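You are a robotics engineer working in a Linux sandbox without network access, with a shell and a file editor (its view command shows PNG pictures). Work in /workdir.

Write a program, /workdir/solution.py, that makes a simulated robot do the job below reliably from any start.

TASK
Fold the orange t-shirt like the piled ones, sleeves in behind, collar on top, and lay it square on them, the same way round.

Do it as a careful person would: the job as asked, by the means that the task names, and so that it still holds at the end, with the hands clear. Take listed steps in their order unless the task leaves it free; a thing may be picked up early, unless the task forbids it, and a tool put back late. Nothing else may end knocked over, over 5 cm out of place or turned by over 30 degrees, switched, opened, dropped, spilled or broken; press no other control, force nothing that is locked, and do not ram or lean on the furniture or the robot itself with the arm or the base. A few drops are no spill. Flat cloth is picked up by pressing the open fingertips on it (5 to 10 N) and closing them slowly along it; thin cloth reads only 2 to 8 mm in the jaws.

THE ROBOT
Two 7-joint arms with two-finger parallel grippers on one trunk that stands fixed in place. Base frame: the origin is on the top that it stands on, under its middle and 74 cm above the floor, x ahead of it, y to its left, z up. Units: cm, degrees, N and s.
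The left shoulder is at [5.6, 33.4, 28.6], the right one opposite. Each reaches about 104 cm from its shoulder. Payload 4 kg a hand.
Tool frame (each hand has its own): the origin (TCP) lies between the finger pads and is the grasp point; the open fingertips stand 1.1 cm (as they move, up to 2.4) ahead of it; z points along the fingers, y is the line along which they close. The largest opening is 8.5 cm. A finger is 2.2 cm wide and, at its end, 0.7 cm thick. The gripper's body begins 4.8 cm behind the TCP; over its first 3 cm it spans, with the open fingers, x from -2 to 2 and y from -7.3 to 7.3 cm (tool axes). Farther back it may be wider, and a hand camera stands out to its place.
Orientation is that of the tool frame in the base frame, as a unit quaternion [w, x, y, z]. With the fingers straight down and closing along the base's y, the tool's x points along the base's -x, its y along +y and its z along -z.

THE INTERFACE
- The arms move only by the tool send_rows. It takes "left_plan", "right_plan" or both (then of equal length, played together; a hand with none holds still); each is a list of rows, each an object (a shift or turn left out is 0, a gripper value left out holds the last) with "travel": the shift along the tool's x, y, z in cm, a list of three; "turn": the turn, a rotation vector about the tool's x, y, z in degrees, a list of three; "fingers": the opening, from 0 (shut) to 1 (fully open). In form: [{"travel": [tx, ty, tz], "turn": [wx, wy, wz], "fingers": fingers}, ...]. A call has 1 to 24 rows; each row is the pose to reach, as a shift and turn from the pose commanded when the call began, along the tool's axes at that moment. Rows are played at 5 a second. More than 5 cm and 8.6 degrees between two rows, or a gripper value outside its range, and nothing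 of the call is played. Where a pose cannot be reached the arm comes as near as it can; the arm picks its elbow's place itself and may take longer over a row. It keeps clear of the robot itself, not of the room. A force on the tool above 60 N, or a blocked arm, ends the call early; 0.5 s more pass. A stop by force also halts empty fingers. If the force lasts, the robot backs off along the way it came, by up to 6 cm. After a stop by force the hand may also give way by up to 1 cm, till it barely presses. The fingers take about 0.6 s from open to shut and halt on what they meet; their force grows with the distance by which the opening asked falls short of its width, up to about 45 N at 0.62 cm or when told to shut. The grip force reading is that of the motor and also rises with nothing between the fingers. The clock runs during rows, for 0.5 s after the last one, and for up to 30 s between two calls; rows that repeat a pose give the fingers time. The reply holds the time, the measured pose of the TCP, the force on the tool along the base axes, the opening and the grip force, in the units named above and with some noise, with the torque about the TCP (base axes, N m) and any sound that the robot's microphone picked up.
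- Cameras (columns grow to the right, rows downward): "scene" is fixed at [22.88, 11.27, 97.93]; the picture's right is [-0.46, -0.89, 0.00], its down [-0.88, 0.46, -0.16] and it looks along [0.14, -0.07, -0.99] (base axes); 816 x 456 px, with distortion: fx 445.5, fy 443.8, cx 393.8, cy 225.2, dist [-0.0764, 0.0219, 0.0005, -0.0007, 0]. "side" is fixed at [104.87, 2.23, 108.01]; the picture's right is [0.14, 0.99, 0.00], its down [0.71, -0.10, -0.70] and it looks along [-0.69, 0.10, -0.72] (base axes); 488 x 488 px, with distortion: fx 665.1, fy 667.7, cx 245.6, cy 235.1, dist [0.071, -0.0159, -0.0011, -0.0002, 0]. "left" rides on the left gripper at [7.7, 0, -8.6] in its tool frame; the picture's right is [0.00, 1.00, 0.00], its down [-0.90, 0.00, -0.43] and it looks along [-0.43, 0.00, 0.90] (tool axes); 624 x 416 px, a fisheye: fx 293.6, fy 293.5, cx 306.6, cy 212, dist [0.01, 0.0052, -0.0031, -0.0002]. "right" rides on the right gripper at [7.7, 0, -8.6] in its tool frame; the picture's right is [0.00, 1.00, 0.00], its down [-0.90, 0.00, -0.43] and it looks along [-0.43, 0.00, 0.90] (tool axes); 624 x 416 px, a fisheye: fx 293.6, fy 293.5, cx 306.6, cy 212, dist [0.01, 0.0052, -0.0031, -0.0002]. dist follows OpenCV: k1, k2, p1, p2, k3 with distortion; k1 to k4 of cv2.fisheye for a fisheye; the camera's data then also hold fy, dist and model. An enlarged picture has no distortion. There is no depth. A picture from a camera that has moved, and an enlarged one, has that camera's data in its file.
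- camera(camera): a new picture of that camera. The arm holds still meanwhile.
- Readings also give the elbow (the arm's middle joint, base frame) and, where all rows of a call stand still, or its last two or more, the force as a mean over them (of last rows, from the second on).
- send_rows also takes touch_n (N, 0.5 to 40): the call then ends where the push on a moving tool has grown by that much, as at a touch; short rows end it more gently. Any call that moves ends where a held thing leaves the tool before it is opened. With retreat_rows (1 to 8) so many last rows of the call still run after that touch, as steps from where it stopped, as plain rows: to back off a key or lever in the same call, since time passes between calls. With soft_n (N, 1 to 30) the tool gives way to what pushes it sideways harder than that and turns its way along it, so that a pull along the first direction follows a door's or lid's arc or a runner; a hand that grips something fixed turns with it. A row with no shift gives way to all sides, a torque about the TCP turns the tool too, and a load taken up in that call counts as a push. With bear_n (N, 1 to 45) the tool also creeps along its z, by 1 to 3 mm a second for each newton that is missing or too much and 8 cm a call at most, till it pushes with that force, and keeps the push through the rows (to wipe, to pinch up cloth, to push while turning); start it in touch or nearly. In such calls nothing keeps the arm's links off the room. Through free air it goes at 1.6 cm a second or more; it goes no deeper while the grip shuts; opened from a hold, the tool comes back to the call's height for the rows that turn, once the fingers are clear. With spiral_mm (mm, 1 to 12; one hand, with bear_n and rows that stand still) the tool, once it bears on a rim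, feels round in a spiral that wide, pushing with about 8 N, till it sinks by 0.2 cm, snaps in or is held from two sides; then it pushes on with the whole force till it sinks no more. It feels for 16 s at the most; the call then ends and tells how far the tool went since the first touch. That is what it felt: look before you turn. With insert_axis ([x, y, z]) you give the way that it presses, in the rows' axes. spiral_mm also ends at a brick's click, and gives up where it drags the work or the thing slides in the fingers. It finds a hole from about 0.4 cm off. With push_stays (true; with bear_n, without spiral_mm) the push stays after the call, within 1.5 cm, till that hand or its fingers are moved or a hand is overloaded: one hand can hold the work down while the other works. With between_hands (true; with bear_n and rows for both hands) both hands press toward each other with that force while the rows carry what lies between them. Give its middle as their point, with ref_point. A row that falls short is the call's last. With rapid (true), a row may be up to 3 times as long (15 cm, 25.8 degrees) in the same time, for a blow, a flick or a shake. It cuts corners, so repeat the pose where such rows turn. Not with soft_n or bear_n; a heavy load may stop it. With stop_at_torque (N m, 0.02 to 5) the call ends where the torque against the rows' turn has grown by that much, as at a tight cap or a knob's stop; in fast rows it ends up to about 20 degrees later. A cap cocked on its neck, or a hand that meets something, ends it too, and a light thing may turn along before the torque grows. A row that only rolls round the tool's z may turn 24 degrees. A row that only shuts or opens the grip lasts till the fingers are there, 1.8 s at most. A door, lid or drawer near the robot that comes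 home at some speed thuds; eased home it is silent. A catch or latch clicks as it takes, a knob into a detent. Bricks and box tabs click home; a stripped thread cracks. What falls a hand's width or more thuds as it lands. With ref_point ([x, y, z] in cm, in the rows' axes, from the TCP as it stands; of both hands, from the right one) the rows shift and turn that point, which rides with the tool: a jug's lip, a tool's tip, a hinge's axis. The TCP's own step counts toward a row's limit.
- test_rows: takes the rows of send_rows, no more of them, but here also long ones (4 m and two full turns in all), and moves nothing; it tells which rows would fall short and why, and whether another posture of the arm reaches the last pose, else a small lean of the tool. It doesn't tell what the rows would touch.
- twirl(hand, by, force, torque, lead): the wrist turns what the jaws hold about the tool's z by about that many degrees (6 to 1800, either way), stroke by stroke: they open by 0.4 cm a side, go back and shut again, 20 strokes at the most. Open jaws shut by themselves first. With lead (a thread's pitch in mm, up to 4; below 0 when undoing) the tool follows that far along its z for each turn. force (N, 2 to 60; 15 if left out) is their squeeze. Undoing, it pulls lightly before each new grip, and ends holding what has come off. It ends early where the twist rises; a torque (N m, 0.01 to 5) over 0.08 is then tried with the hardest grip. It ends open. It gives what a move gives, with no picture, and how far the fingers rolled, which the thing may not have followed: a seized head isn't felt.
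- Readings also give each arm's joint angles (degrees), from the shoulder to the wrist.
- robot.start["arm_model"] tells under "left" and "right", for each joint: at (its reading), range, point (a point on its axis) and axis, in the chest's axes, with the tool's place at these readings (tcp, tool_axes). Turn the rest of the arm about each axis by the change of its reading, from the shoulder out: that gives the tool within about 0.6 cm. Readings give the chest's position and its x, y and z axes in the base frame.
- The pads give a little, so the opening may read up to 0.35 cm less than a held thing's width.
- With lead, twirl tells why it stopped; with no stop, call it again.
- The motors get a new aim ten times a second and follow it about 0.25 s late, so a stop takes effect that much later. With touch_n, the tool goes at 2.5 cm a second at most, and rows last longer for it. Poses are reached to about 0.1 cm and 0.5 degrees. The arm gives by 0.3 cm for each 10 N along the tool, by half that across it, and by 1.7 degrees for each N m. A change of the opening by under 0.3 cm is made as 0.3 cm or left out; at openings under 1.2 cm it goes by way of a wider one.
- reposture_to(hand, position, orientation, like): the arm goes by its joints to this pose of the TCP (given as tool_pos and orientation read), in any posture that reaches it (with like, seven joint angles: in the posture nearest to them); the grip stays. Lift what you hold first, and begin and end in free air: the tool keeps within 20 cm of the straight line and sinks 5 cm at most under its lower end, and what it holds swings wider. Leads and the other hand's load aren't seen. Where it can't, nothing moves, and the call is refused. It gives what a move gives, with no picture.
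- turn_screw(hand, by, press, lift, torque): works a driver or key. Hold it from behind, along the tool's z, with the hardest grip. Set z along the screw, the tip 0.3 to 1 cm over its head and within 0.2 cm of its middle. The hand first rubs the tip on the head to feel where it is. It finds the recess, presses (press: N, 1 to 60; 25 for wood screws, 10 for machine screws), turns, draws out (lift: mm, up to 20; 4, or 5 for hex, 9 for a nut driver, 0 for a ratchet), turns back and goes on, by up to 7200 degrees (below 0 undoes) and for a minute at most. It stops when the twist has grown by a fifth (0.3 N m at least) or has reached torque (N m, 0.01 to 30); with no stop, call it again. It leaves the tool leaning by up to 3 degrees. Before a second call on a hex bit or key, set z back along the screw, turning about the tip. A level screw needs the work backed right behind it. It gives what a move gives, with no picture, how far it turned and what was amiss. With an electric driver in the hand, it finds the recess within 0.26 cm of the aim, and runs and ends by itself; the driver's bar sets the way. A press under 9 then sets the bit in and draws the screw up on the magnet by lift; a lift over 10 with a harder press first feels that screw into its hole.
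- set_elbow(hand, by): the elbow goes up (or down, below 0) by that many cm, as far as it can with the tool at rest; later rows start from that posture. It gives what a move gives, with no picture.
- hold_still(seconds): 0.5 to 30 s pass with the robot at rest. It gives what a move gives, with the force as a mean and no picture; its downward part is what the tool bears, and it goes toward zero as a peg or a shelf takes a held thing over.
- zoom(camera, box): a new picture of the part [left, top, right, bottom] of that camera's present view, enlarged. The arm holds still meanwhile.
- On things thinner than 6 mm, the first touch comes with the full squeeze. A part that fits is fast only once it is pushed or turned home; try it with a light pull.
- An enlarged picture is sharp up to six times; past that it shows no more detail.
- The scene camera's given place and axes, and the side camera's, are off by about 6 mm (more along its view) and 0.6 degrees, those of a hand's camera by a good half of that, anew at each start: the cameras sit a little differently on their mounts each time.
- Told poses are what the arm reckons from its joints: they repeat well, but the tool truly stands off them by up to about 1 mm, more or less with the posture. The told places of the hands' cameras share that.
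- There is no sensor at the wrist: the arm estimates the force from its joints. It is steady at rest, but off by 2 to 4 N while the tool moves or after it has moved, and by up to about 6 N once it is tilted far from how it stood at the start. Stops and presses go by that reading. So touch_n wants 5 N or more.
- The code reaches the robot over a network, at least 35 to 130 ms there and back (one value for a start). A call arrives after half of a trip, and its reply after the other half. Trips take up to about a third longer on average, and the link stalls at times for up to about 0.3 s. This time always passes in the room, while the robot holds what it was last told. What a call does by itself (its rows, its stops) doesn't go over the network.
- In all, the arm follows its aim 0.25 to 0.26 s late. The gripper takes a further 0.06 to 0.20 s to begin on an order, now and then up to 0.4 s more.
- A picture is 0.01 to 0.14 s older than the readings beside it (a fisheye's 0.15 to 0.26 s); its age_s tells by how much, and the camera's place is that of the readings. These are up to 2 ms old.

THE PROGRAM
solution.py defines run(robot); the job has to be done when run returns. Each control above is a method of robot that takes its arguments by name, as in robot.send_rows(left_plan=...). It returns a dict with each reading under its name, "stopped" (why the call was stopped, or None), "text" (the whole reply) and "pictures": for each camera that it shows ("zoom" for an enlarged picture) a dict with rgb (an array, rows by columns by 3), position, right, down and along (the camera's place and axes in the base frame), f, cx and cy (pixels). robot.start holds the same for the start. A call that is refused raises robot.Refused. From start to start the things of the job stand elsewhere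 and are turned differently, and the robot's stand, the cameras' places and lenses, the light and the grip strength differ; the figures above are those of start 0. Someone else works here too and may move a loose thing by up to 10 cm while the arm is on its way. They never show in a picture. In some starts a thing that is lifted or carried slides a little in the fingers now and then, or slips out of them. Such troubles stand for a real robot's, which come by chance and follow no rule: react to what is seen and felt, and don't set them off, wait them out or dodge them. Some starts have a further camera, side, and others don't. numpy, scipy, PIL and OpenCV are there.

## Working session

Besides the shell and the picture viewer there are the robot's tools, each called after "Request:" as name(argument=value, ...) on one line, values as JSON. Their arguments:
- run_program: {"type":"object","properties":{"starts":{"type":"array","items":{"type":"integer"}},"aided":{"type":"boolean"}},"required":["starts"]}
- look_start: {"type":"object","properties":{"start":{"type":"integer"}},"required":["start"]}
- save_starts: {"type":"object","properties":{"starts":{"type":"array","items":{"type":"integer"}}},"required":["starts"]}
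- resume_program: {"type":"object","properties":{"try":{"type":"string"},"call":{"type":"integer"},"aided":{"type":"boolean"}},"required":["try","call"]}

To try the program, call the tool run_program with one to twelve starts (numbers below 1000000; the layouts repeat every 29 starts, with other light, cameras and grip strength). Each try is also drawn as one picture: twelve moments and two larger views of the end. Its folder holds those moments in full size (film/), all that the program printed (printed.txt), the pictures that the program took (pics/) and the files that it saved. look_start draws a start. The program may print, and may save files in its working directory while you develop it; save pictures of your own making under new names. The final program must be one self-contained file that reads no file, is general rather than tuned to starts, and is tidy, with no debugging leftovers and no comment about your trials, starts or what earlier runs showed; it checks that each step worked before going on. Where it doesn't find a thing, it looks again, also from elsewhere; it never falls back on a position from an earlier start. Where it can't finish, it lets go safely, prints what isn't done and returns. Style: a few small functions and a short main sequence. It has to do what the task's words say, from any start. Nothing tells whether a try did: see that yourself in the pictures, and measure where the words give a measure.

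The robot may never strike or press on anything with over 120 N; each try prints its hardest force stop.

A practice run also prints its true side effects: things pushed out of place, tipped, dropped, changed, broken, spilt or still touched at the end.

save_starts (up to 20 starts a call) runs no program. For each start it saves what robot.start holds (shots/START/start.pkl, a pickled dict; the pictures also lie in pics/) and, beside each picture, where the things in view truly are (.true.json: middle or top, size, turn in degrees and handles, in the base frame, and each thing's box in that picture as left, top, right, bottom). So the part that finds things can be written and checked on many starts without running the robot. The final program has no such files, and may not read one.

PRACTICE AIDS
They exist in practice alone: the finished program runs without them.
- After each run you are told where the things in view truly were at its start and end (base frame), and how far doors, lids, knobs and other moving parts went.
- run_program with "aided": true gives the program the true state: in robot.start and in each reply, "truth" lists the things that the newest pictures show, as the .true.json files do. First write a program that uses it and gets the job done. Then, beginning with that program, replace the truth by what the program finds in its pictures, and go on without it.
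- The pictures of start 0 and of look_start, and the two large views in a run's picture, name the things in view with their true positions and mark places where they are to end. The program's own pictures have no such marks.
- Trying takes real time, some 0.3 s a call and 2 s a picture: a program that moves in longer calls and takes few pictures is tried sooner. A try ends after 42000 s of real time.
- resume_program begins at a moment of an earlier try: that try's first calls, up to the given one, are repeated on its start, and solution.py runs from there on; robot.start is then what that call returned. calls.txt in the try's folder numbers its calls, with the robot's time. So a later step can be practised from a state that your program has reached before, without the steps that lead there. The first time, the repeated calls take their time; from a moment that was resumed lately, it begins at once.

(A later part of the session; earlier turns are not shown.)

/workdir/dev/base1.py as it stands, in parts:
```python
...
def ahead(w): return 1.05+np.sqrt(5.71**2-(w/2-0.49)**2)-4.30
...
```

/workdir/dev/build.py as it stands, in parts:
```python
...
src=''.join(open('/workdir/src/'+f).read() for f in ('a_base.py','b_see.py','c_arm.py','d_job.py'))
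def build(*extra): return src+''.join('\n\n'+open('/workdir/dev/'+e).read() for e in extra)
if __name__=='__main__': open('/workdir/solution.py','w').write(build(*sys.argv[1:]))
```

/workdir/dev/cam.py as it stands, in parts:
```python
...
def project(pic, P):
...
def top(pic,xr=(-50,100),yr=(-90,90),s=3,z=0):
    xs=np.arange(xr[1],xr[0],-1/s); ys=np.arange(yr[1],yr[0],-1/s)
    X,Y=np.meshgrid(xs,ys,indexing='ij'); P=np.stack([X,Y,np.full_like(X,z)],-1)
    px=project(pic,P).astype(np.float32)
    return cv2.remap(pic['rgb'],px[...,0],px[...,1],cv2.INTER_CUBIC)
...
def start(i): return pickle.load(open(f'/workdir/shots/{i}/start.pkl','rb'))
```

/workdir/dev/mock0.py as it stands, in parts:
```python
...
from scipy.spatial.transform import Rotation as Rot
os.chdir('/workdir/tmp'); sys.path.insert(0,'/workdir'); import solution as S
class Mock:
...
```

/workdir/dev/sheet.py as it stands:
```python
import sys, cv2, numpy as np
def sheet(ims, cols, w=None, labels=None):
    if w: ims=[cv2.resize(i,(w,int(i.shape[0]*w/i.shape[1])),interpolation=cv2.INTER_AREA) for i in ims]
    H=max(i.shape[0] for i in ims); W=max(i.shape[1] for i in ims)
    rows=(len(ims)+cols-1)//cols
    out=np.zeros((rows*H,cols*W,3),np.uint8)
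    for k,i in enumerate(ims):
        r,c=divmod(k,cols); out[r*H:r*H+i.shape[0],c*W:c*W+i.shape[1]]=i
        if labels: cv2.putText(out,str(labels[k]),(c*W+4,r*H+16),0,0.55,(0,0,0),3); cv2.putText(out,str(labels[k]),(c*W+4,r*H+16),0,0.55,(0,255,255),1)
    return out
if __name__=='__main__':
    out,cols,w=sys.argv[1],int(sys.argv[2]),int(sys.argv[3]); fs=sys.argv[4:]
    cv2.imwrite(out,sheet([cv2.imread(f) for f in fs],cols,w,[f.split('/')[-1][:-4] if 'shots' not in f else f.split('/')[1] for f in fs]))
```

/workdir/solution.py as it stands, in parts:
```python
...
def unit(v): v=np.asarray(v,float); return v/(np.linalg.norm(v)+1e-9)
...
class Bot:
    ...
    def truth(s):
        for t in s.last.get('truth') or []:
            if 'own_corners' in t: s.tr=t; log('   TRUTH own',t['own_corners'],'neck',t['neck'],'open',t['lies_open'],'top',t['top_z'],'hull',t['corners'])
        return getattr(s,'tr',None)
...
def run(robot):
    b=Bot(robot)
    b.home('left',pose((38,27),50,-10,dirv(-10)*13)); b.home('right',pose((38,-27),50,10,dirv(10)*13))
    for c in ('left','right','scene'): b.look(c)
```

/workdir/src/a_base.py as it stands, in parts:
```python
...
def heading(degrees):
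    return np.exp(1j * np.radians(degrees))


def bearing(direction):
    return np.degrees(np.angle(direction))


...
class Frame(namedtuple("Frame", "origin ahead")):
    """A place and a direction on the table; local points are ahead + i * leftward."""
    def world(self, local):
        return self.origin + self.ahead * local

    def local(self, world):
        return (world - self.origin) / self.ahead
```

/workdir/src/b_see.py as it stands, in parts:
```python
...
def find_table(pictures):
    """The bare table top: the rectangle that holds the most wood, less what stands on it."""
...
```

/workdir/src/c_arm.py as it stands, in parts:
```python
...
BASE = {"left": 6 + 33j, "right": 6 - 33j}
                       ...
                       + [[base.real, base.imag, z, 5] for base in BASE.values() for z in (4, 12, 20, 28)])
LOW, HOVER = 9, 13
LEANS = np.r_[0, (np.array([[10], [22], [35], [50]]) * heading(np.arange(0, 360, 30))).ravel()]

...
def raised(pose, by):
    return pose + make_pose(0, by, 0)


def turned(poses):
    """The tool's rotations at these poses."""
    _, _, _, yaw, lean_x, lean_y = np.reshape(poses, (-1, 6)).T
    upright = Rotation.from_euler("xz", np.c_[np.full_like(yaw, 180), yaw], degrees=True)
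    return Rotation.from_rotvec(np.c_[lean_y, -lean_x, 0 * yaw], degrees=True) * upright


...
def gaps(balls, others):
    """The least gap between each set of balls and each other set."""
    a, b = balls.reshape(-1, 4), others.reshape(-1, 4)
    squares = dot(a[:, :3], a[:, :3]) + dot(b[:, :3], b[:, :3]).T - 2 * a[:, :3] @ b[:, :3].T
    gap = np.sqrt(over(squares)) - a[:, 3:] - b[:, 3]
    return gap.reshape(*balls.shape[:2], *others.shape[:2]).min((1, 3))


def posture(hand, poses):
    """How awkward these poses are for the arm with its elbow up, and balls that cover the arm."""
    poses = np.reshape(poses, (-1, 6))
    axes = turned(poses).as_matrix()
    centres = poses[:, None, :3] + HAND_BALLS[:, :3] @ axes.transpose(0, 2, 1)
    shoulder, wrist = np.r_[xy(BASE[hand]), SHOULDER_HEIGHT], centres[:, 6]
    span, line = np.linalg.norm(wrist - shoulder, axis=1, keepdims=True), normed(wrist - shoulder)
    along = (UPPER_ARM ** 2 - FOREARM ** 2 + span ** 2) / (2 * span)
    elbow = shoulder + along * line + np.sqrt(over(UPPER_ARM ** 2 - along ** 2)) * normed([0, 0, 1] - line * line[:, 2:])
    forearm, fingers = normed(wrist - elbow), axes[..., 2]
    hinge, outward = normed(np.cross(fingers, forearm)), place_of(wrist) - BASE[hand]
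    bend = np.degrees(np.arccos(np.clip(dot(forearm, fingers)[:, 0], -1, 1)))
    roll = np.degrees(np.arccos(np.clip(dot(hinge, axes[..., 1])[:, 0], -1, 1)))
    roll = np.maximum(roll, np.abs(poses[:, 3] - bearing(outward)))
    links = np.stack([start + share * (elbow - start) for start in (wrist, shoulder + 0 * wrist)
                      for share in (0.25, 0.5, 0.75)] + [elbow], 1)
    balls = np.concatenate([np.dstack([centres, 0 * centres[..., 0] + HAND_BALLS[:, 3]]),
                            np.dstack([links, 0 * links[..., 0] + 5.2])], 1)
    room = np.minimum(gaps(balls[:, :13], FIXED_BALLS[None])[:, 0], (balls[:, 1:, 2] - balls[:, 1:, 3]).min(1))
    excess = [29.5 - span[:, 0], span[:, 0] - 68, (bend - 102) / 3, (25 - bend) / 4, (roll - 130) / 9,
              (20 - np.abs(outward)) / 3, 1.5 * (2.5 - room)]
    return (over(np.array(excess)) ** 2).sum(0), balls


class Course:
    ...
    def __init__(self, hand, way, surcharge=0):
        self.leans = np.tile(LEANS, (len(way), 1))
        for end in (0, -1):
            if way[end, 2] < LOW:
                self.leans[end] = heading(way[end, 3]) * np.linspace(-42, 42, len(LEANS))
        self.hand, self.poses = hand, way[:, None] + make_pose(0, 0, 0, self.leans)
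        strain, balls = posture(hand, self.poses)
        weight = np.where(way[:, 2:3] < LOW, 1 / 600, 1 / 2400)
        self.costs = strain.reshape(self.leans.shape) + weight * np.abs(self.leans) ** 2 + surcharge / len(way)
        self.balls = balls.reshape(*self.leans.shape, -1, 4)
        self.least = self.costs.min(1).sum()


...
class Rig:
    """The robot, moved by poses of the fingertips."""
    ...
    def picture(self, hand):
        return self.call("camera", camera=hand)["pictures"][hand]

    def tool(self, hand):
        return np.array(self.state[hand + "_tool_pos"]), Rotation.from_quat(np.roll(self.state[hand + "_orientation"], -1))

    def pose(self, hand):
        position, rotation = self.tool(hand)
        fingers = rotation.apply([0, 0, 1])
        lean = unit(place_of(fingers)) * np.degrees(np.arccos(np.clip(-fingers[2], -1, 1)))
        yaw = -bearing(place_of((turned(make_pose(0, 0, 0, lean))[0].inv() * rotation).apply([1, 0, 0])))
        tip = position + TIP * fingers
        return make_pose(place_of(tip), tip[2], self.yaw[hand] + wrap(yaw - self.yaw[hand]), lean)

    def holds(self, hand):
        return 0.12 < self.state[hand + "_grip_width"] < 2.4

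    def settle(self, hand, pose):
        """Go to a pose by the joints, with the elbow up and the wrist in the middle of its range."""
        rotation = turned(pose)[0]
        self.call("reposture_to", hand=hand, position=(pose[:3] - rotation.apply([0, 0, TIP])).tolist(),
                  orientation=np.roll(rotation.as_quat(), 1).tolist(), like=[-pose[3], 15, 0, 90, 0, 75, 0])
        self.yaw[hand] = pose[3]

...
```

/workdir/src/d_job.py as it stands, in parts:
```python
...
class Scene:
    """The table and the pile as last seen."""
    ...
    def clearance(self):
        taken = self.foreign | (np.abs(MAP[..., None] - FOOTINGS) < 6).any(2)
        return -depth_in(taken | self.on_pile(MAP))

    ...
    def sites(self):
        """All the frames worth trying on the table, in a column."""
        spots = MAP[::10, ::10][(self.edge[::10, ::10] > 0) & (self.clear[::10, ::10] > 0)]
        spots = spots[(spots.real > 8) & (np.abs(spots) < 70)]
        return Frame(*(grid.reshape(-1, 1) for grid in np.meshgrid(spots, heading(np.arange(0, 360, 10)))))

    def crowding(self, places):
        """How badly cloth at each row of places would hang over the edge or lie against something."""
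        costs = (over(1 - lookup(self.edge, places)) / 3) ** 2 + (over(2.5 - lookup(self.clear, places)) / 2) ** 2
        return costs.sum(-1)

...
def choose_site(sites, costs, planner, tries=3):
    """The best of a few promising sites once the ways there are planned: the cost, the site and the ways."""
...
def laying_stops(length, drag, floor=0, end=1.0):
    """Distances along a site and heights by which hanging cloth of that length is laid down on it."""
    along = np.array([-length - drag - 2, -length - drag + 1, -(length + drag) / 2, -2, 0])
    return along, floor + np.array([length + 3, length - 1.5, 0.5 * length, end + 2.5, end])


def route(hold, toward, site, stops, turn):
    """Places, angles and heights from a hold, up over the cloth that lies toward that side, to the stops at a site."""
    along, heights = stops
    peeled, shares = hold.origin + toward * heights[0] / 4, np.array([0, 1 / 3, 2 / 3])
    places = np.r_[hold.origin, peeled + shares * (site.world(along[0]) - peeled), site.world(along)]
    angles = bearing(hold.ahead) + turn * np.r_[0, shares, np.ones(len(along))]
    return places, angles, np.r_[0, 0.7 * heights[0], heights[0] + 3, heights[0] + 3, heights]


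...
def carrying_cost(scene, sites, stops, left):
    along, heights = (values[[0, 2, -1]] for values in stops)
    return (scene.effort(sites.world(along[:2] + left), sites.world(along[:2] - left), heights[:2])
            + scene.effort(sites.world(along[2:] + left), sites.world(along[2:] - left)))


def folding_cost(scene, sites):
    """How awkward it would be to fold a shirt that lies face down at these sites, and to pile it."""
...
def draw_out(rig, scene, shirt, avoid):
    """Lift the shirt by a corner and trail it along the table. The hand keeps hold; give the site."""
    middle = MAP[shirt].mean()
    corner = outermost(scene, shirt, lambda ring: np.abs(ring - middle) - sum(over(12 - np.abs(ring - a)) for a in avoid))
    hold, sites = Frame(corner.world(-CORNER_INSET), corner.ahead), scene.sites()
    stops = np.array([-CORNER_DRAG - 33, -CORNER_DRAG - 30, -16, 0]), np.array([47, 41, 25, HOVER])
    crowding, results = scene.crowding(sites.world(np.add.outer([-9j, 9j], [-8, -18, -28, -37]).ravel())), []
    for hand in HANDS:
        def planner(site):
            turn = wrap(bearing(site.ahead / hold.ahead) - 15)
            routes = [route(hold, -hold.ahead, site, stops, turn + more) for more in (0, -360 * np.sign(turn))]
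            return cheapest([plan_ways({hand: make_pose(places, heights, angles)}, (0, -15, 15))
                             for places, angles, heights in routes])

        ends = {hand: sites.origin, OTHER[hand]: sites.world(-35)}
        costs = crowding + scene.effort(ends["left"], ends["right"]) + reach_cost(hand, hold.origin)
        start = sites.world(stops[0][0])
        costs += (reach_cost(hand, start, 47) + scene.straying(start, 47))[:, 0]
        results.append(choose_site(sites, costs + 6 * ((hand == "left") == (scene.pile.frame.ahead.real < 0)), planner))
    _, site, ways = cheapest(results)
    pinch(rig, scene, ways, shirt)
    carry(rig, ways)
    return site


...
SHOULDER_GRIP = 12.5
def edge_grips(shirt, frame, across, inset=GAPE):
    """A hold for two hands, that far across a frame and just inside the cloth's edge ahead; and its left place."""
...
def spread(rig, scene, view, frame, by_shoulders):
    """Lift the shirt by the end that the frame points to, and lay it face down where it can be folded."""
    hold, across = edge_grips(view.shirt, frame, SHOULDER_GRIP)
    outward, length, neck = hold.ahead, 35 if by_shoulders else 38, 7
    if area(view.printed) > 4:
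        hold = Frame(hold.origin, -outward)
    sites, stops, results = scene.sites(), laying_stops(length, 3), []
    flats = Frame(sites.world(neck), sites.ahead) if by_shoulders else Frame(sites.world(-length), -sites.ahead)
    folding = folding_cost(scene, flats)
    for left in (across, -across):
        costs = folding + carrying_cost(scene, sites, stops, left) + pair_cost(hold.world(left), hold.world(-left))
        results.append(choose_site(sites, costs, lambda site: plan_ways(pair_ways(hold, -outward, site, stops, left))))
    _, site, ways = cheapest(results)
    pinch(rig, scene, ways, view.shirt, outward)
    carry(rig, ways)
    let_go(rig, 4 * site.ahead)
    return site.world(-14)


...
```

```bash
cd /workdir; python3 - <<'EOF'
s=open('src/c_arm.py').read()
s=s.replace("""        rotation = turned(pose)[0]
""","""        rotation, swivel = turned(pose)[0], float(-np.sign(BASE[hand].imag) * pose[3])
""").replace("like=[-pose[3], 15,","like=[swivel, 15,")
open('src/c_arm.py','w').write(s)
EOF
cat > dev/mock.py <<'EOF'
import sys,os,pickle,json,time,types,numpy as np,cv2
os.environ.setdefault('OMP_NUM_THREADS','1'); cv2.setNumThreads(1)
sys.path.insert(0,'/workdir/dev')
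from scipy import sparse
from scipy.spatial import Delaunay
from scipy.spatial.transform import Rotation as Rot, Slerp
import cam, build
from sheet import sheet
STAND={**{i:'A' for i in (0,1,3,7,8,10,11,13,14,16,17,19,24,28)},**{i:'B' for i in (2,4,5,6,15,18,20,21,22,23,25,26,27)},9:'C',12:'C'}
def load(*extra):
    S=types.ModuleType('S'); exec(compile(build.build(*extra),'solution.py','exec'),S.__dict__); open('/workdir/tmp/built.py','w').write(build.build(*extra)); return S
def tables(S):
    f='/workdir/tmp/tables.pkl'
    if not os.path.exists(f):
        pickle.dump({k:S.find_table([cam.load(f'/workdir/runs/011_start{n}/pics/{p}.png') for p in ('005_left','006_right')]) for k,n in (('A',290),('B',292),('C',299))},open(f,'wb'))
    return pickle.load(open(f,'rb'))
class Cloth:
    def __init__(s,S):
        half=[-1.7,-1.4+2.6j,S.NECK,S.SHOULDER,S.CUFF,-18.6+20.3j,S.ARMPIT,S.HEM]; poly=np.array(half+list(np.conj(half[:0:-1])))
        h=1.9; b=np.concatenate([p+(q-p)*np.arange(n)/n for p,q in zip(poly,np.roll(poly,-1)) for n in [max(1,round(abs(q-p)/h))]])
        P=S.xy(poly).astype(np.float32); ins=lambda z:cv2.pointPolygonTest(P,(z.real,z.imag),True)
        g=[complex(-41.5+i*h*.866,(j+.5*(i%2))*h) for i in range(30) for j in range(-15,15)]
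        s.uv=np.r_[b,[z for z in g if ins(z)>1.1]]; U=S.xy(s.uv); T=Delaunay(U).simplices; s.T=T=np.array([t for t in T if ins(s.uv[t].mean())>.2])
        ed={}
        for t in T:
            for k in range(3): ed.setdefault(tuple(sorted((t[k],t[k-1]))),[]).append(t[k-2])
        E=np.array(list(ed)); n=len(U); m=len(E)
        s.D=sparse.csr_matrix((np.r_[np.ones(m),-np.ones(m)],(np.r_[np.arange(m),np.arange(m)],np.r_[E[:,0],E[:,1]])),(m,n)); s.Dt=s.D.T.tocsr(); s.l0=np.abs(s.D@s.uv)
        K=np.zeros((n,n)); cot=lambda a,b:(a*np.conj(b)).real/abs((a*np.conj(b)).imag)
        for (i,j),o in ed.items():
            if len(o)==2:
                x0,x1,x2,x3=s.uv[[i,j,*o]]; c1,c2,c3,c4=cot(x1-x0,x2-x0),cot(x1-x0,x3-x0),cot(x0-x1,x2-x1),cot(x0-x1,x3-x1)
                A=(abs(((x1-x0)*np.conj(x2-x0)).imag)+abs(((x1-x0)*np.conj(x3-x0)).imag))/2
                k=np.array([c3+c4,c1+c2,-c1-c3,-c2-c4]); K[np.ix_([i,j,*o],[i,j,*o])]+=np.outer(k,k)/A
        s.K=sparse.csr_matrix(K*981*2.0/(h*h*.866)); s.x=np.c_[U,np.full(n,.1)]; s.v=0*s.x; s.air=np.zeros(n); s.t=0; s.f=0*s.x
        c=s.uv[T].mean(1); s.print=np.abs(c+12)<3.8; s.sg=np.sign(((s.uv[T[:,1]]-s.uv[T[:,0]]).conj()*(s.uv[T[:,2]]-s.uv[T[:,0]])).imag)
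    def step(s,T,pins,floor):
        dt=1/1400; N=round(T/dt); x,v=s.x,s.v; x0=[x[i].copy() for i,_ in pins]
        for k in range(N):
            if k%20==0: fl=floor(x)
            d=s.D@x; l=np.sqrt(np.einsum('ij,ij->i',d,d)); f=-(s.Dt@(d*(5e5*(1-s.l0/l))[:,None]))-s.K@(x+.004*v); f[:,2]-=981
            v+=dt*(f-4*v); nx=x[:,2]+dt*v[:,2]; hit=(nx<fl)
            if hit.any():
                dv=np.minimum((fl-nx)/dt,np.abs(v[:,2])+10)*hit; v[:,2]+=dv; sp=np.hypot(v[:,0],v[:,1])+1e-9; v[:,:2]*=np.maximum(0,1-.5*dv/sp)[:,None]
            for (i,p),a in zip(pins,x0): v[i]=(a+(p-a)*(k+1)/N-x[i])/dt
            x+=dt*v
        s.t+=T; s.air[x[:,2]>fl+1.5]=s.t; s.f=f
class Mock:
    class Refused(Exception): pass
    def __init__(s,S,i,name=None):
        s.S=S; s.start=pickle.load(open(f'/workdir/shots/{i%29}/start.pkl','rb')); s.st={k:v for k,v in s.start.items() if k!='pictures'}
        tr=json.load(open(f'/workdir/shots/{i%29}/pics/000_scene.true.json'))['things']; b=[t for t in tr if 'blue' in t['name']][0]
        s.top,s.foreign=tables(S)[STAND[i%29]]; S.find_table=lambda p:(s.top,s.foreign); S.from_above=s.above
        a=S.heading(b['yaw']+90); s.pile=S.Frame(complex(*b['centre'][:2]),a)
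        s.c=c=Cloth(S); s.pins={}; s.film=[]; s.worst={}; s.cpu=0; s.touched=0; s.notes=[]; s.n=0
        f='/workdir/tmp/heap.pkl'
        if not os.path.exists(f):
            z=c.uv+20; z=z*np.exp(1.1j*(1-np.abs(z)/30))*.42; c.x=np.c_[S.xy(z),.1+0*z.real]; l0=c.l0
            c.x=np.c_[S.xy(c.uv),0*z.real+.1]
            for o,d,r in ((-27,1,.3),(9j,-1j,.4),(-9,-1+.3j,.5),(-13j,1j-.6,.5)):
                F=S.Frame(o,S.unit(d)); q=F.local(c.x[:,0]+1j*c.x[:,1]); m=q.real<0
                if o==-13j: m&=c.uv.real<-22
                q=np.where(m,-q.real+1j*q.imag,q); c.x[:,:2]=S.xy(F.world(q)); c.x[m,2]+=r; c.air[m]+=1
            c.x[:,2]+=np.random.rand(len(c.x))*.3; c.step(2,[],lambda x:0*x[:,2]+.1); pickle.dump((c.x,c.air),open(f,'wb'))
        c.x,c.air=pickle.load(open(f,'rb')); c.v*=0; c.t=5; z=c.x[:,0]+1j*c.x[:,1]; z-=z.mean(); s1=z[np.argmin(np.abs(c.uv-np.conj(S.CUFF)))]
        o=tr[0]; ctr=complex(*o['centre'][:2]); tip=complex(*o['own_corners'][3][:2]); z=(z-s1)*S.unit(tip-ctr)/S.unit(s1)+tip+2*S.unit(tip-ctr); c.x[:,:2]=S.xy(z)
        s.clock=time.process_time()
    def floor(s,x):
        z=x[:,0]+1j*x[:,1]; q=s.pile.local(z); e=np.minimum(11.4-np.abs(q.real),9.4-np.abs(q.imag)); return .1+4.2*np.clip(e+1,0,1)
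    def R(s,h): return Rot.from_quat(np.roll(s.st[h+'_orientation'],-1))
    def tip(s,h): return np.array(s.st[h+'_tool_pos'])+s.R(h).apply([0,0,2.4])
    def put(s,h,p,R): s.st[h+'_tool_pos']=list(p); s.st[h+'_orientation']=list(np.roll(R.as_quat(),1))
    def begin(s): d=time.process_time()-s.clock; s.cpu+=d; s.st['time_s']+=d; s.touched+=d*bool(s.pins); s.st['stopped']=None; s.n+=1
    def end(s,**k): s.clock=time.process_time(); return dict(s.st,text='',**k)
    def reposture_to(s,hand,position,orientation,like=None):
        s.begin(); s.st[hand+'_tool_pos']=position; s.st[hand+'_orientation']=orientation; s.st['time_s']+=8; return s.end()
    def hold_still(s,seconds): s.begin(); s.advance(seconds); return s.end()
    def advance(s,T):
        s.st['time_s']+=T; s.touched+=T*bool(s.pins)
        if s.pins or np.abs(s.c.v).mean()>.15: s.c.step(T,[(i,s.tip(h)+s.R(h).apply(o)) for h,(i,o) in s.pins.items()],s.floor)
    def audit(s):
        S=s.S; B={}
        for h in S.HANDS:
            r=S.Rig.__new__(S.Rig); r.state=s.st; t=s.tip(h); r.yaw={h:S.bearing(complex(*t[:2])-S.BASE[h])}; P=r.pose(h); k,B[h]=S.posture(h,P); s.note('strain',k[0],(h,P.round()))
            s.note('wall',B[h][0,:10,0].max()+3 if s.top is tables_c else 0,h)
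        s.note('clash',-S.gaps(B['left'],B['right'])[0,0],'')
    def note(s,k,v,what):
        if v>s.worst.get(k,(-99,))[0]: s.worst[k]=(round(float(v),1),s.n,what)
    def send_rows(s,left_plan=None,right_plan=None,touch_n=None,bear_n=None,**k):
        s.begin(); plans={h:p for h,p in (('left',left_plan),('right',right_plan)) if p}; json.dumps(plans)
        assert len({len(p) for p in plans.values()})==1 and all(len(p)<=24 for p in plans.values())
        base={h:(np.array(s.st[h+'_tool_pos']),s.R(h)) for h in plans}
        for rows in zip(*plans.values()):
            goal={}
            for h,r in zip(plans,rows):
                p0,R0=base[h]; p=p0+R0.apply(r['travel']); R=R0*Rot.from_rotvec(r['turn'],degrees=True); a=np.array(s.st[h+'_tool_pos'])
                assert np.linalg.norm(p-a)<=5 and np.degrees((s.R(h).inv()*R).magnitude())<=8.6,(p-a,np.degrees((s.R(h).inv()*R).magnitude())); goal[h]=(a,p,R)
                if 'fingers' in r:
                    w=r['fingers']*8.5; assert 0<=w<=8.5
                    if w>1 : s.pins.pop(h,None); s.st[h+'_grip_width']=w
                    elif h not in s.pins:
                        t=p+R.apply([0,0,2.4]); q=R.inv().apply(s.c.x-t); d=np.hypot(q[:,0],q[:,1]); i=np.flatnonzero((d<1.45)&(q[:,2]>-2.5)&(q[:,2]<1.6))
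                        s.st[h+'_grip_width']=.5*bool(len(i))
                        if len(i): s.pins[h]=(i,q[i]*[1,1,0]-[0,0,.3]); s.notes.append('%s@%s'%(h[0],np.unique(np.round(s.c.uv[i]/6)*6)[:4]))
            n=max(1,int(max(np.linalg.norm(p-a) for a,p,_ in goal.values())/.5)) if touch_n else 1
            for j in range(1,n+1):
                for h,(a,p,R) in goal.items(): s.put(h,a+(p-a)*j/n,R)
                s.advance(.2)
                if touch_n:
                    for h in goal:
                        t=s.tip(h); fl=s.floor(t[None])[0]
                        if t[2]<=fl+.1: s.put(h,np.array(s.st[h+'_tool_pos'])+[0,0,fl-t[2]],s.R(h)); s.st['stopped']='touch'
                        if h in s.pins and np.hypot(*s.c.f[s.pins[h][0],:2].sum(0))>1.2*981*len(s.c.x): s.st['stopped']='touch'
                    if s.st['stopped']: break
            s.audit()
            if s.st['stopped']: break
        s.advance(.7); return s.end()
    def camera(s,camera):
        s.begin(); R=s.R(camera); pic={k:v for k,v in s.start['pictures'][camera].items() if k!='rgb'}
        pic.update(position=np.array(s.st[camera+'_tool_pos'])+R.apply([7.7,0,-8.6]),right=R.apply([0,1,0]),down=R.apply([-.902,0,-.431]),along=R.apply([-.431,0,.902]),x=s.c.x.copy(),air=s.c.air.copy())
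        if pic['position'][2]>35:
            im=s.above(pic,.4,False)[...,::-1].copy()
            for h in s.S.HANDS: t=s.tip(h); cv2.circle(im,(int((t[1]+90)*4),int((t[0]+20)*4)),8,(0,0,0),2)
            s.film.append((im[40:360,100:620][::-1,::-1].copy(),'%d t%d'%(s.n,s.st['time_s'])))
        return s.end(pictures={camera:pic})
    def above(s,pic,height,clip=True):
        S=s.S; im=np.where(s.top[...,None],np.uint8([190,165,120]),np.uint8([150,135,115])); C=pic['position']; c=s.c
        def px(P): q=C+(P-C)*((C[2]-height)/np.maximum(C[2]-P[...,2:],1)); return np.rint((q[...,1::-1]-[-90,-20])*4*4).astype(np.int32)
        shape=s.pile.world(np.array([-11-9j,-11+9j,9.5+9j,11+5.3j,9.3+2j,9.3-2j,11-5.3j,9.5-9j])); cv2.fillPoly(im,[px(np.c_[S.xy(shape),np.full(8,3.)])],(50,100,170),shift=2)
        X=pic['x'][c.T]; up=np.cross(X[:,1]-X[:,0],X[:,2]-X[:,0])[:,2]*c.sg>0; Q=px(X)
        for k in np.argsort(pic['air'][c.T].mean(1)+X[:,:,2].mean(1)): cv2.fillConvexPoly(im,Q[k],(215,200,30) if up[k] and c.print[k] else (200,85,35) if up[k] else (170,72,30),shift=2)
        if clip:
            p=cam.project(pic,np.dstack([S.MAP.real,S.MAP.imag,np.full(S.MAP.shape,height)])[::2,::2]); ok=(p[...,0]>0)&(p[...,0]<624)&(p[...,1]>0)&(p[...,1]<416)&~((p[...,1]>290)&(np.abs(p[...,0]-307)<190))
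            im=im*ok.repeat(2,0).repeat(2,1)[...,None]
        return im.astype(np.uint8)
def trial(i,extra=(),**consts):
    global tables_c
    S=load(*extra); S.__dict__.update(consts); m=Mock(S,i); tables_c=m.top if STAND[i%29]=='C' else None; t=time.time()
    S.print=lambda *a,**k:m.notes.append(' '.join(map(str,a)))
    pw=S.plan_ways; m.costs=[]
    pinch=S.pinch
    def pinch2(rig,scene,ways,*a,**k):
        m.notes.append('|%s c%.0f'%(sys._getframe(1).f_code.co_name[:6],sum(S.posture(h,w)[0].sum() for h,w in ways.items()))); return pinch(rig,scene,ways,*a,**k)
    S.pinch=pinch2
    try: S.run(m)
    except Exception:
        import traceback; traceback.print_exc(limit=-4)
    print(i,STAND[i%29],'t %d held %d cpu %.0f wall %d'%(m.st['time_s'],m.touched,m.cpu,time.time()-t),{k:v[:2] for k,v in m.worst.items()},' '.join(n for n in m.notes if V or '@' not in n),flush=True)
    if V: print(m.worst)
    cv2.imwrite(f'/workdir/tmp/mock{i}.png',sheet([f for f,_ in m.film[2:22]],4,350,[l for _,l in m.film[2:22]])); return m
V=0
if __name__=='__main__':
    os.chdir('/workdir/tmp'); kw={a.split('=')[0]:eval(a.split('=')[1]) for a in sys.argv[1:] if '=' in a}; V=kw.pop('V',0)
    for a in sys.argv[1:]:
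        if '=' not in a: trial(int(a),**kw)
EOF
export OMP_NUM_THREADS=1 OPENBLAS_NUM_THREADS=1; timeout 550 python3 dev/mock.py 9 V=1 2>&1 | cut -c1-1800
```

```text
solution.py:419: RuntimeWarning: divide by zero encountered in divide
9 C t 210 held 70 cpu 4 wall 12 {'strain': (34.3, 38), 'wall': (75.6, 41), 'clash': (-1.5, 37)} |draw_o c1 l@[-18.-24.j -18.-18.j -12.-24.j] |open_o c0 r@[-42.+12.j -42.+18.j -36.+12.j] |spread c1 l@[-6.-12.j] r@[-6.+12.j] |spread c0 l@[-36.+12.j] r@[-36.-12.j] |fold_o c0 l@[-12.-24.j -12.-18.j] r@[-42.-12.j -36.-12.j] |fold_o c0 l@[-42.+0.j -36.-0.j] r@[-24.-12.j -24. -6.j] |fold_o c0 l@[-18.+24.j -12.+18.j -12.+24.j] |transf c0 l@[-6.+12.j] r@[-6. -6.j  0.-12.j] off by 3.7
{'strain': (34.3, 38, ('right', array([52., 34., 14., 45., 12., 12.]))), 'wall': (75.6, 41, 'left'), 'clash': (-1.5, 37, '')}
```

View /workdir/tmp/mock9.png

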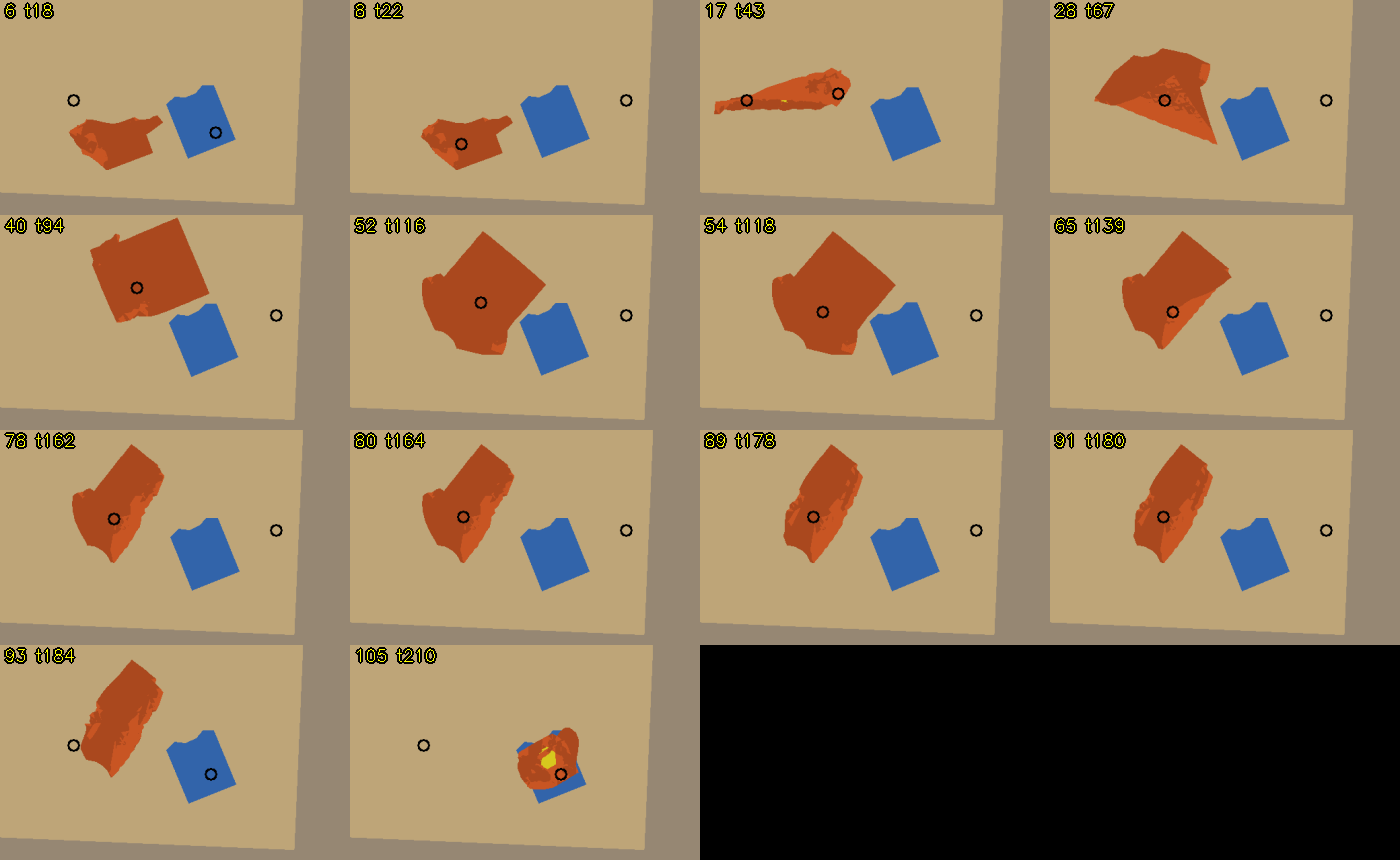

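```bash
cd /workdir; python3 - <<'EOF'
s=open('src/c_arm.py').read()
s=s.replace("(20 - np.abs(outward)) / 3, 1.5 * (2.5 - room)]","(20 - np.abs(outward)) / 3, 1.5 * (2.5 - room), (balls[..., 0] + balls[..., 3]).max(1) - FARTHEST]")
s=s.replace("LOW, HOVER = 9, 13\n","LOW, HOVER, FARTHEST = 9, 12, 68  # heights of the fingertips, and how far ahead any part of an arm may go\n")
s=s.replace('''        self.leans = np.tile(LEANS, (len(way), 1))
        for end in (0, -1):
            if way[end, 2] < LOW:
                self.leans[end] = heading(way[end, 3]) * np.linspace(-42, 42, len(LEANS))
''','''        self.leans, ends = np.tile(LEANS, (len(way), 1)), [end for end in (0, -1) if way[end, 2] < LOW]
        for end in ends:
            self.leans[end] = heading(way[end, 3]) * np.linspace(-42, 42, len(LEANS))
''').replace('''        self.balls = balls.reshape(''','''        for end in ends:
            self.costs[end] += posture(hand, raised(self.poses[end], HOVER))[0]
        self.balls = balls.reshape(''')
open('src/c_arm.py','w').write(s)
s=open('src/d_job.py').read()
s=s.replace("    hold, across = edge_grips(view.shirt, frame, SHOULDER_GRIP)\n","    hold, across = edge_grips(view.shirt, frame, SHOULDER_GRIP if by_shoulders else 13.3)\n")
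s=s.replace("    angles = bearing(hold.ahead) + turn","    angles = bearing(hold.ahead) + turn")
s=s.replace("""        results.append(choose_site(sites, costs + 6 * ((hand""","""        results.append(choose_site(sites, costs + 6 * ((hand""")
open('src/d_job.py','w').write(s)
s=open('dev/mock.py').read()
s=s.replace("K*981*2.0","K*981*7.0").replace("x+.004*v","x+.001*v")
open('dev/mock.py','w').write(s)
EOF
sed -n 415,421p tmp/built.py
cat > tmp/t7.py <<'EOF'
import sys; sys.path.insert(0,'/workdir/dev')
from mock import *
S=load(); ims=[];lab=[]
for i in range(29):
    m=Mock(S,i); sc=S.Scene([]); sc.pile=S.Box(m.pile,21.9,18); sc.clear=sc.clearance(); sites=sc.sites(); c=S.folding_cost(sc,sites); st=S.laying_stops(35,3)
    holds=S.Frame(sites.world(-7),sites.ahead); cc=np.minimum(*[S.carrying_cost(sc,holds,st,l) for l in (12j,-12j)]); k=(c+cc).argmin(); F=S.Frame(sites.origin[k,0],sites.ahead[k,0])
    im=np.where(m.top[...,None],np.uint8([120,165,190]),np.uint8([90,90,90])); im[sc.clear<0]=(170,100,50)
    P=lambda z:np.rint(S.xy(z-S.MAP_CORNER)[:,::-1]*4).astype(np.int32)
    cv2.polylines(im,[P(F.world(S.FLAT))],True,(0,60,220),4); cv2.polylines(im,[P(m.pile.world(np.array([0,12.])))],False,(255,255,255),5)
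    ims.append(im[20:380,60:660][::-1,::-1].copy()); lab.append('%d: %.0f+%.0f cr%.0f'%(i,c[k],cc[k],sc.crowding(F.world(S.FLAT))))
cv2.imwrite('/workdir/tmp/a.png',sheet(ims,6,250,lab))
EOF
rm tmp/heap.pkl; python3 tmp/t7.py
```

```text
def pair_cost(left, right, height=0):
    """A quick guess at how awkward it is to have the hands at these places together."""
    apart = []
    for sign, hand, own, other in ((-1, "left", left, right), (1, "right", right, left)):
        seen = (other - BASE[hand]) / unit(own - BASE[hand])
        apart.append(np.where(seen.real < np.abs(own - BASE[hand]), sign * seen.imag, np.abs(own - other)))
    crossing = (over(15 - np.minimum(*apart)) / 5) ** 2solution.py:420: RuntimeWarning: divide by zero encountered in divide
```

View /workdir/tmp/a.png

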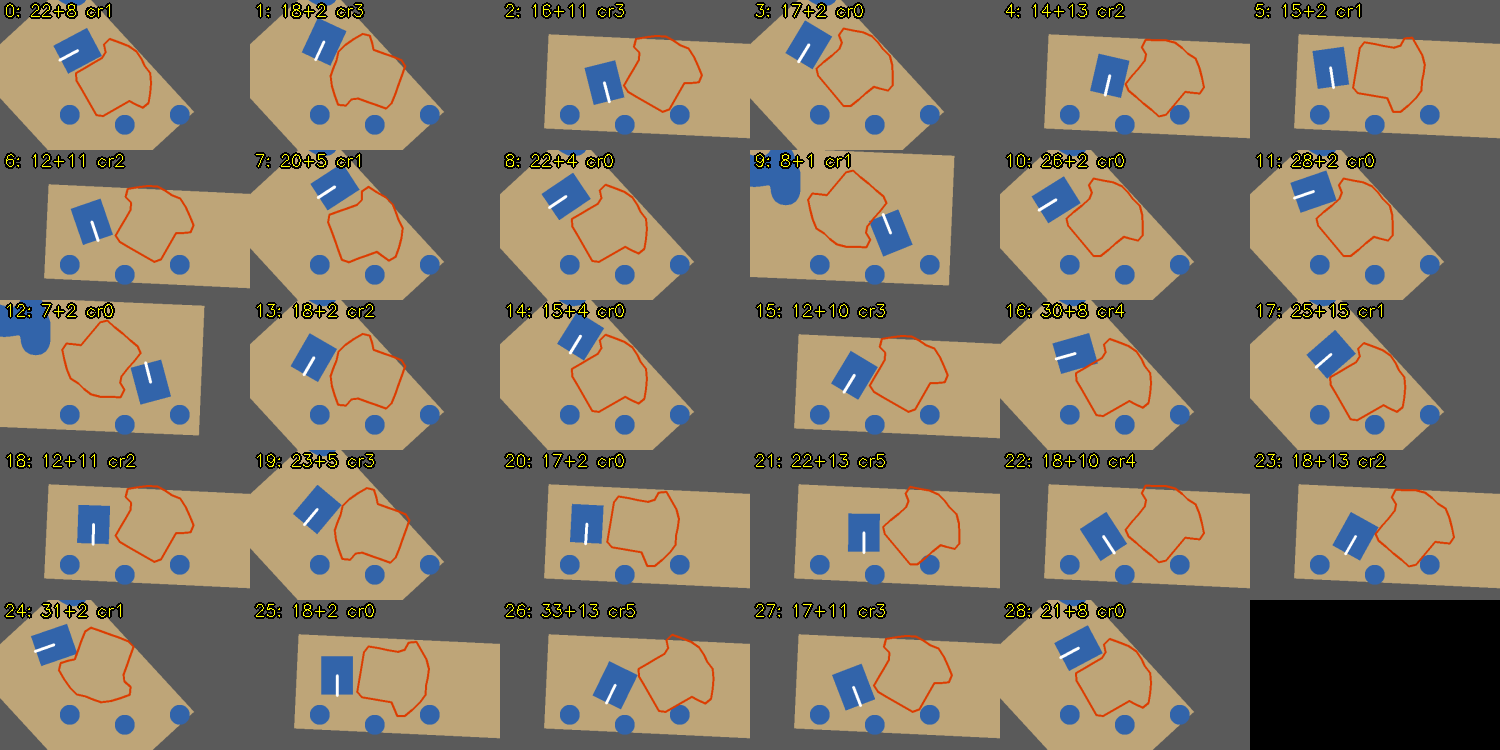

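```bash
cd /workdir; sed -i 's|seen = (other - BASE\[hand\]) / unit(own - BASE\[hand\])|seen = (other - BASE[hand]) * np.conj(unit(own - BASE[hand]))|' src/c_arm.py; export OMP_NUM_THREADS=1 OPENBLAS_NUM_THREADS=1; python3 dev/mock.py 9 > tmp/m0.txt 2>&1; (python3 dev/mock.py 0 1 2 4 5 7 10 > tmp/m1.txt 2>&1 &  python3 dev/mock.py 12 16 17 20 21 24 26 > tmp/m2.txt 2>&1; wait); cat tmp/m0.txt tmp/m1.txt tmp/m2.txt | cut -c1-420
```

```text
9 C t 300 held 136 cpu 6 wall 24 {'strain': (35.5, 78), 'wall': (72.0, 102), 'clash': (2.8, 78)} |draw_o c1 |open_o c1 |draw_o c0 |open_o c1 |draw_o c0 |open_o c0 |spread c0 |spread c0 |spread c0 |fold_o c0 |fold_o c0 |transf c1 off by 5.2
0 A t 1016 held 622 cpu 20 wall 112 {'strain': (31.4, 332), 'wall': (0.0, 5), 'clash': (2.0, 83)} |draw_o c0 |open_o c0 |draw_o c0 |open_o c0 |spread c0 |spread c0 |draw_o c0 |open_o c7 |draw_o c0 |open_o c0 |spread c5 |draw_o c0 |open_o c7 |draw_o c0 |open_o c1 the shirt would not lie flat |draw_o c0 |open_o c1 |draw_o c0 |open_o c1 |draw_o c0 |open_o c11 |draw_o c0 |open_o c1 |draw_o c0 |open_o c7 |draw_o c0 |open_
1 A t 262 held 113 cpu 6 wall 26 {'strain': (1116.4, 44), 'wall': (0.0, 5), 'clash': (-4.6, 80)} |draw_o c1 |open_o c16 |draw_o c0 |open_o c22 |spread c0 |spread c0 |spread c5 |fold_o c0 |fold_o c0 |transf c0 off by 3.3
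2 B t 259 held 106 cpu 6 wall 23 {'strain': (26.4, 76), 'wall': (0.0, 5), 'clash': (-3.6, 122)} |draw_o c0 |open_o c4 |draw_o c0 |open_o c5 |spread c0 |spread c2 |spread c21 |fold_o c0 |fold_o c0 |transf c1 off by 6.0
4 B t 568 held 315 cpu 13 wall 70 {'strain': (139.1, 193), 'wall': (0.0, 5), 'clash': (-2.2, 84)} |draw_o c0 |open_o c1 |draw_o c0 |open_o c1 |draw_o c0 the shirt has been moved |draw_o c0 |open_o c1 the shirt is not where it was to be taken |spread c0 |spread c1 |draw_o c0 |open_o c0 |spread c0 |draw_o c0 |open_o c0 |spread c0 |spread c1 |draw_o c0 |open_o c3 |draw_o c0 |open_o c1 the shirt would not lie flat |draw_
5 B t 962 held 562 cpu 21 wall 116 {'strain': (31.0, 222), 'wall': (0.0, 5), 'clash': (0.8, 286)} |draw_o c0 |open_o c0 the shirt is not in the fingers |draw_o c1 |open_o c0 |draw_o c0 |open_o c0 |draw_o c0 |open_o c1 |draw_o c0 |open_o c0 |draw_o c0 |open_o c0 |draw_o c0 |open_o c0 |draw_o c0 |open_o c0 |draw_o c0 |open_o c0 |spread c0 the shirt would not lie flat |spread c0 |spread c0 |spread c0 |draw_o c0 |open_o 
7 A t 196 held 74 cpu 4 wall 15 {'strain': (80.0, 25), 'wall': (0.0, 5), 'clash': (-0.4, 39)} |draw_o c0 |open_o c3 |spread c1 |spread c2 |fold_o c0 |fold_o c1 |transf c1 off by 2.6
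10 A t 198 held 76 cpu 4 wall 16 {'strain': (128.0, 26), 'wall': (0.0, 5), 'clash': (-0.5, 94)} |draw_o c0 |open_o c58 |spread c0 |spread c3 |fold_o c0 |fold_o c0 |transf c0 off by 2.7
12 C t 241 held 85 cpu 5 wall 17 {'strain': (32.7, 38), 'wall': (71.0, 50), 'clash': (-1.6, 38)} |draw_o c0 |open_o c0 |spread c0 |spread c0 |spread c0 |spread c0 |fold_o c0 |fold_o c0 |transf c1 off by 3.0
16 A t 239 held 106 cpu 5 wall 21 {'strain': (100.1, 25), 'wall': (0.0, 5), 'clash': (1.5, 18)} |draw_o c0 |open_o c24 |draw_o c0 |open_o c2 |spread c10 |spread c12 |fold_o c0 |fold_o c1 |transf c0 off by 3.6
17 A t 86 held 30 cpu 2 wall 7 {'strain': (18.0, 26), 'wall': (0.0, 5), 'clash': (-9.0, 16)} |draw_o c0 |open_o c19 the shirt is not where it was to be taken the shirt is not where it was to be taken the shirt is not where it was to be taken the shirt is not where it was to be taken
20 B t 297 held 137 cpu 6 wall 27 {'strain': (30.9, 102), 'wall': (0.0, 5), 'clash': (-2.0, 39)} |draw_o c0 |open_o c1 |spread c0 |draw_o c0 |open_o c1 |draw_o c0 |open_o c2 |spread c0 |spread c3 |fold_o c0 |fold_o c0 |transf c3 off by 3.2
21 B t 296 held 124 cpu 7 wall 27 {'strain': (25.7, 70), 'wall': (0.0, 5), 'clash': (-1.3, 110)} |draw_o c0 |open_o c2 |spread c1 |draw_o c0 |open_o c2 |spread c1 |draw_o c0 |open_o c0 |spread c1 |spread c16 |draw_o c0 the shirt is not in the fingers |draw_o c0 the shirt has been moved |draw_o c0 the shirt has been moved |draw_o c0 the shirt has been moved
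24 A t 163 held 59 cpu 3 wall 14 {'strain': (58.0, 26), 'wall': (0.0, 5), 'clash': (0.6, 81)} |draw_o c0 |open_o c0 |spread c0 |fold_o c0 |fold_o c0 |transf c12 off by 2.4
26 B t 276 held 110 cpu 5 wall 25 {'strain': (76.4, 74), 'wall': (0.0, 5), 'clash': (-2.9, 62)} |draw_o c0 |open_o c0 |draw_o c32 |open_o c0 |spread c1 |spread c11 |spread c59 |fold_o c0 |fold_o c0 |transf c16 off by 8.2
```

```bash
cd /workdir; python3 - <<'EOF'
s=open('dev/mock.py').read()
s=s.replace("""        if v>s.worst.get(k,(-99,))[0]: s.worst[k]=(round(float(v),1),s.n,what)""","""        if v<={'strain':8,'wall':70,'clash':-1}[k]: return
        f=sys._getframe(1); st=[]
        while f:
            if f.f_code.co_filename=='solution.py' and f.f_code.co_name not in ('call','move','run','lay_flat'): st.append(f.f_code.co_name[:6])
            f=f.f_back
        k=k[0]+':'+'/'.join(st[::-1][-3:])
        if v>s.worst.get(k,(-99,))[0]: s.worst[k]=(round(float(v)),s.n,what if isinstance(what,str) else what[0][0]+str(what[1].astype(int).tolist()).replace(' ',''))""")
s=s.replace("""{k:v[:2] for k,v in s.worst""","XX").replace("""{k:v[:2] for k,v in m.worst.items()},' '.join(n for n in m.notes if V or '@' not in n),flush=True)
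    if V: print(m.worst)""","""' '.join(n for n in m.notes if V or '@' not in n)[:300],'\\n     ',' '.join('%s=%d#%d%s'%(k,*v) for k,v in m.worst.items()),flush=True)""")
s=s.replace("s.st['stopped']=None; s.n+=1","s.st['stopped']=None; s.n+=1; assert s.st['time_s']<TMAX").replace("V=0\n","V=0; TMAX=330\n").replace("traceback.print_exc(limit=-4)","'TMAX' in traceback.format_exc() or traceback.print_exc(limit=-4)")
open('dev/mock.py','w').write(s)
EOF
export OMP_NUM_THREADS=1 OPENBLAS_NUM_THREADS=1; (python3 dev/mock.py 1 5 7 10 > tmp/m1.txt 2>&1 &  python3 dev/mock.py 12 17 24 26 > tmp/m2.txt 2>&1; wait); cat tmp/m1.txt tmp/m2.txt | cut -c1-700
```

```text
1 A t 262 held 113 cpu 6 wall 25 |draw_o c1 |open_o c16 |draw_o c0 |open_o c22 |spread c0 |spread c0 |spread c5 |fold_o c0 |fold_o c0 |transf c0 off by 3.3 
      s:open_o/carry=1072#45l[1,33,33,290,14,25] s:open_o/stretc=1116#44l[-1,33,35,290,11,19] s:spread/let_go=12#82l[30,30,2,-125,-6,-9]
5 B t 330 held 218 cpu 6 wall 42 |draw_o c0 |open_o c0 the shirt is not in the fingers |draw_o c1 |open_o c0 |draw_o c0 |open_o c0 |draw_o c0 |open_o c1 |draw_o c0 |open_o c0 |draw_o c0 |open_o c0 |draw_o c0 |open_o c0 |draw_o c0 |open_o c0 
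      s:put_do=20#24r[24,-22,9,79,0,0] s:put_do/let_go=20#25r[24,-22,9,79,0,0]
7 A t 195 held 74 cpu 4 wall 14 |draw_o c0 |open_o c3 |spread c1 |spread c2 |fold_o c0 |fold_o c1 |transf c1 off by 2.6 
      s:open_o/carry=80#25l[6,30,28,-70,-2,21] c:spread/let_go=0#38 c:look_f/look_a/travel=0#39
10 A t 198 held 75 cpu 4 wall 15 |draw_o c0 |open_o c58 |spread c0 |spread c3 |fold_o c0 |fold_o c0 |transf c0 off by 2.7 
      s:open_o/carry=128#26r[25,-9,8,230,-15,46] s:open_o/let_go=24#27r[17,-6,1,230,-26,-31] s:look_f/look_a/travel=86#28r[16,-9,17,245,-42,7] c:pile_u/let_go=-1#94 s:pile_u/let_go=13#94r[33,48,19,57,16,25]
12 C t 242 held 85 cpu 6 wall 20 |draw_o c0 |open_o c0 |spread c0 |spread c0 |spread c0 |spread c0 |fold_o c0 |fold_o c0 |transf c1 off by 3.0 
      s:look_f/look_a/travel=12#39r[55,30,14,14,23,6] s:spread/let_go=33#38r[56,33,13,15,24,6] w:spread/let_go=71#50left
17 A t 87 held 30 cpu 2 wall 7 |draw_o c0 |open_o c19 the shirt is not where it was to be taken the shirt is not where it was to be taken the shirt is not where it was to be taken the shirt is not where it was to be taken 
      s:open_o/carry=15#23l[10,31,38,-49,-19,11] s:open_o/let_go=18#26r[61,14,13,-68,-7,16]
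24 A t 163 held 59 cpu 3 wall 14 |draw_o c0 |open_o c0 |spread c0 |fold_o c0 |fold_o c0 |transf c12 off by 2.4 
      s:open_o/carry=15#25l[9,27,25,-50,-4,14] s:open_o/let_go=58#26r[63,13,13,-61,-9,17] s:look_f/look_a/travel=10#27r[61,10,15,-58,-6,16] s:pile_u/transf/carry=11#79r[39,47,43,44,25,43] s:pile_u/let_go=24#81r[37,51,19,44,29,28] c:pile_u/let_go=1#81 c:look_f/look_a/travel=0#82
26 B t 276 held 110 cpu 5 wall 23 |draw_o c0 |open_o c0 |draw_o c32 |open_o c0 |spread c1 |spread c11 |spread c59 |fold_o c0 |fold_o c0 |transf c16 off by 8.2 
      s:look_f/look_a/travel=38#75l[23,-44,14,34,-33,-23] s:draw_o/pinch/travel=11#31r[20,-33,44,0,7,1] s:draw_o/carry=27#36r[19,-28,50,-56,9,5] s:spread/pinch/travel=14#52r[20,-33,45,-2,9,1] s:spread/let_go=76#74l[23,-47,13,35,-34,-24] s:spread/carry=47#85l[50,-48,41,20,25,-43] s:pile_u/let_go=26#128l[19,16,7,89,0,2]
```

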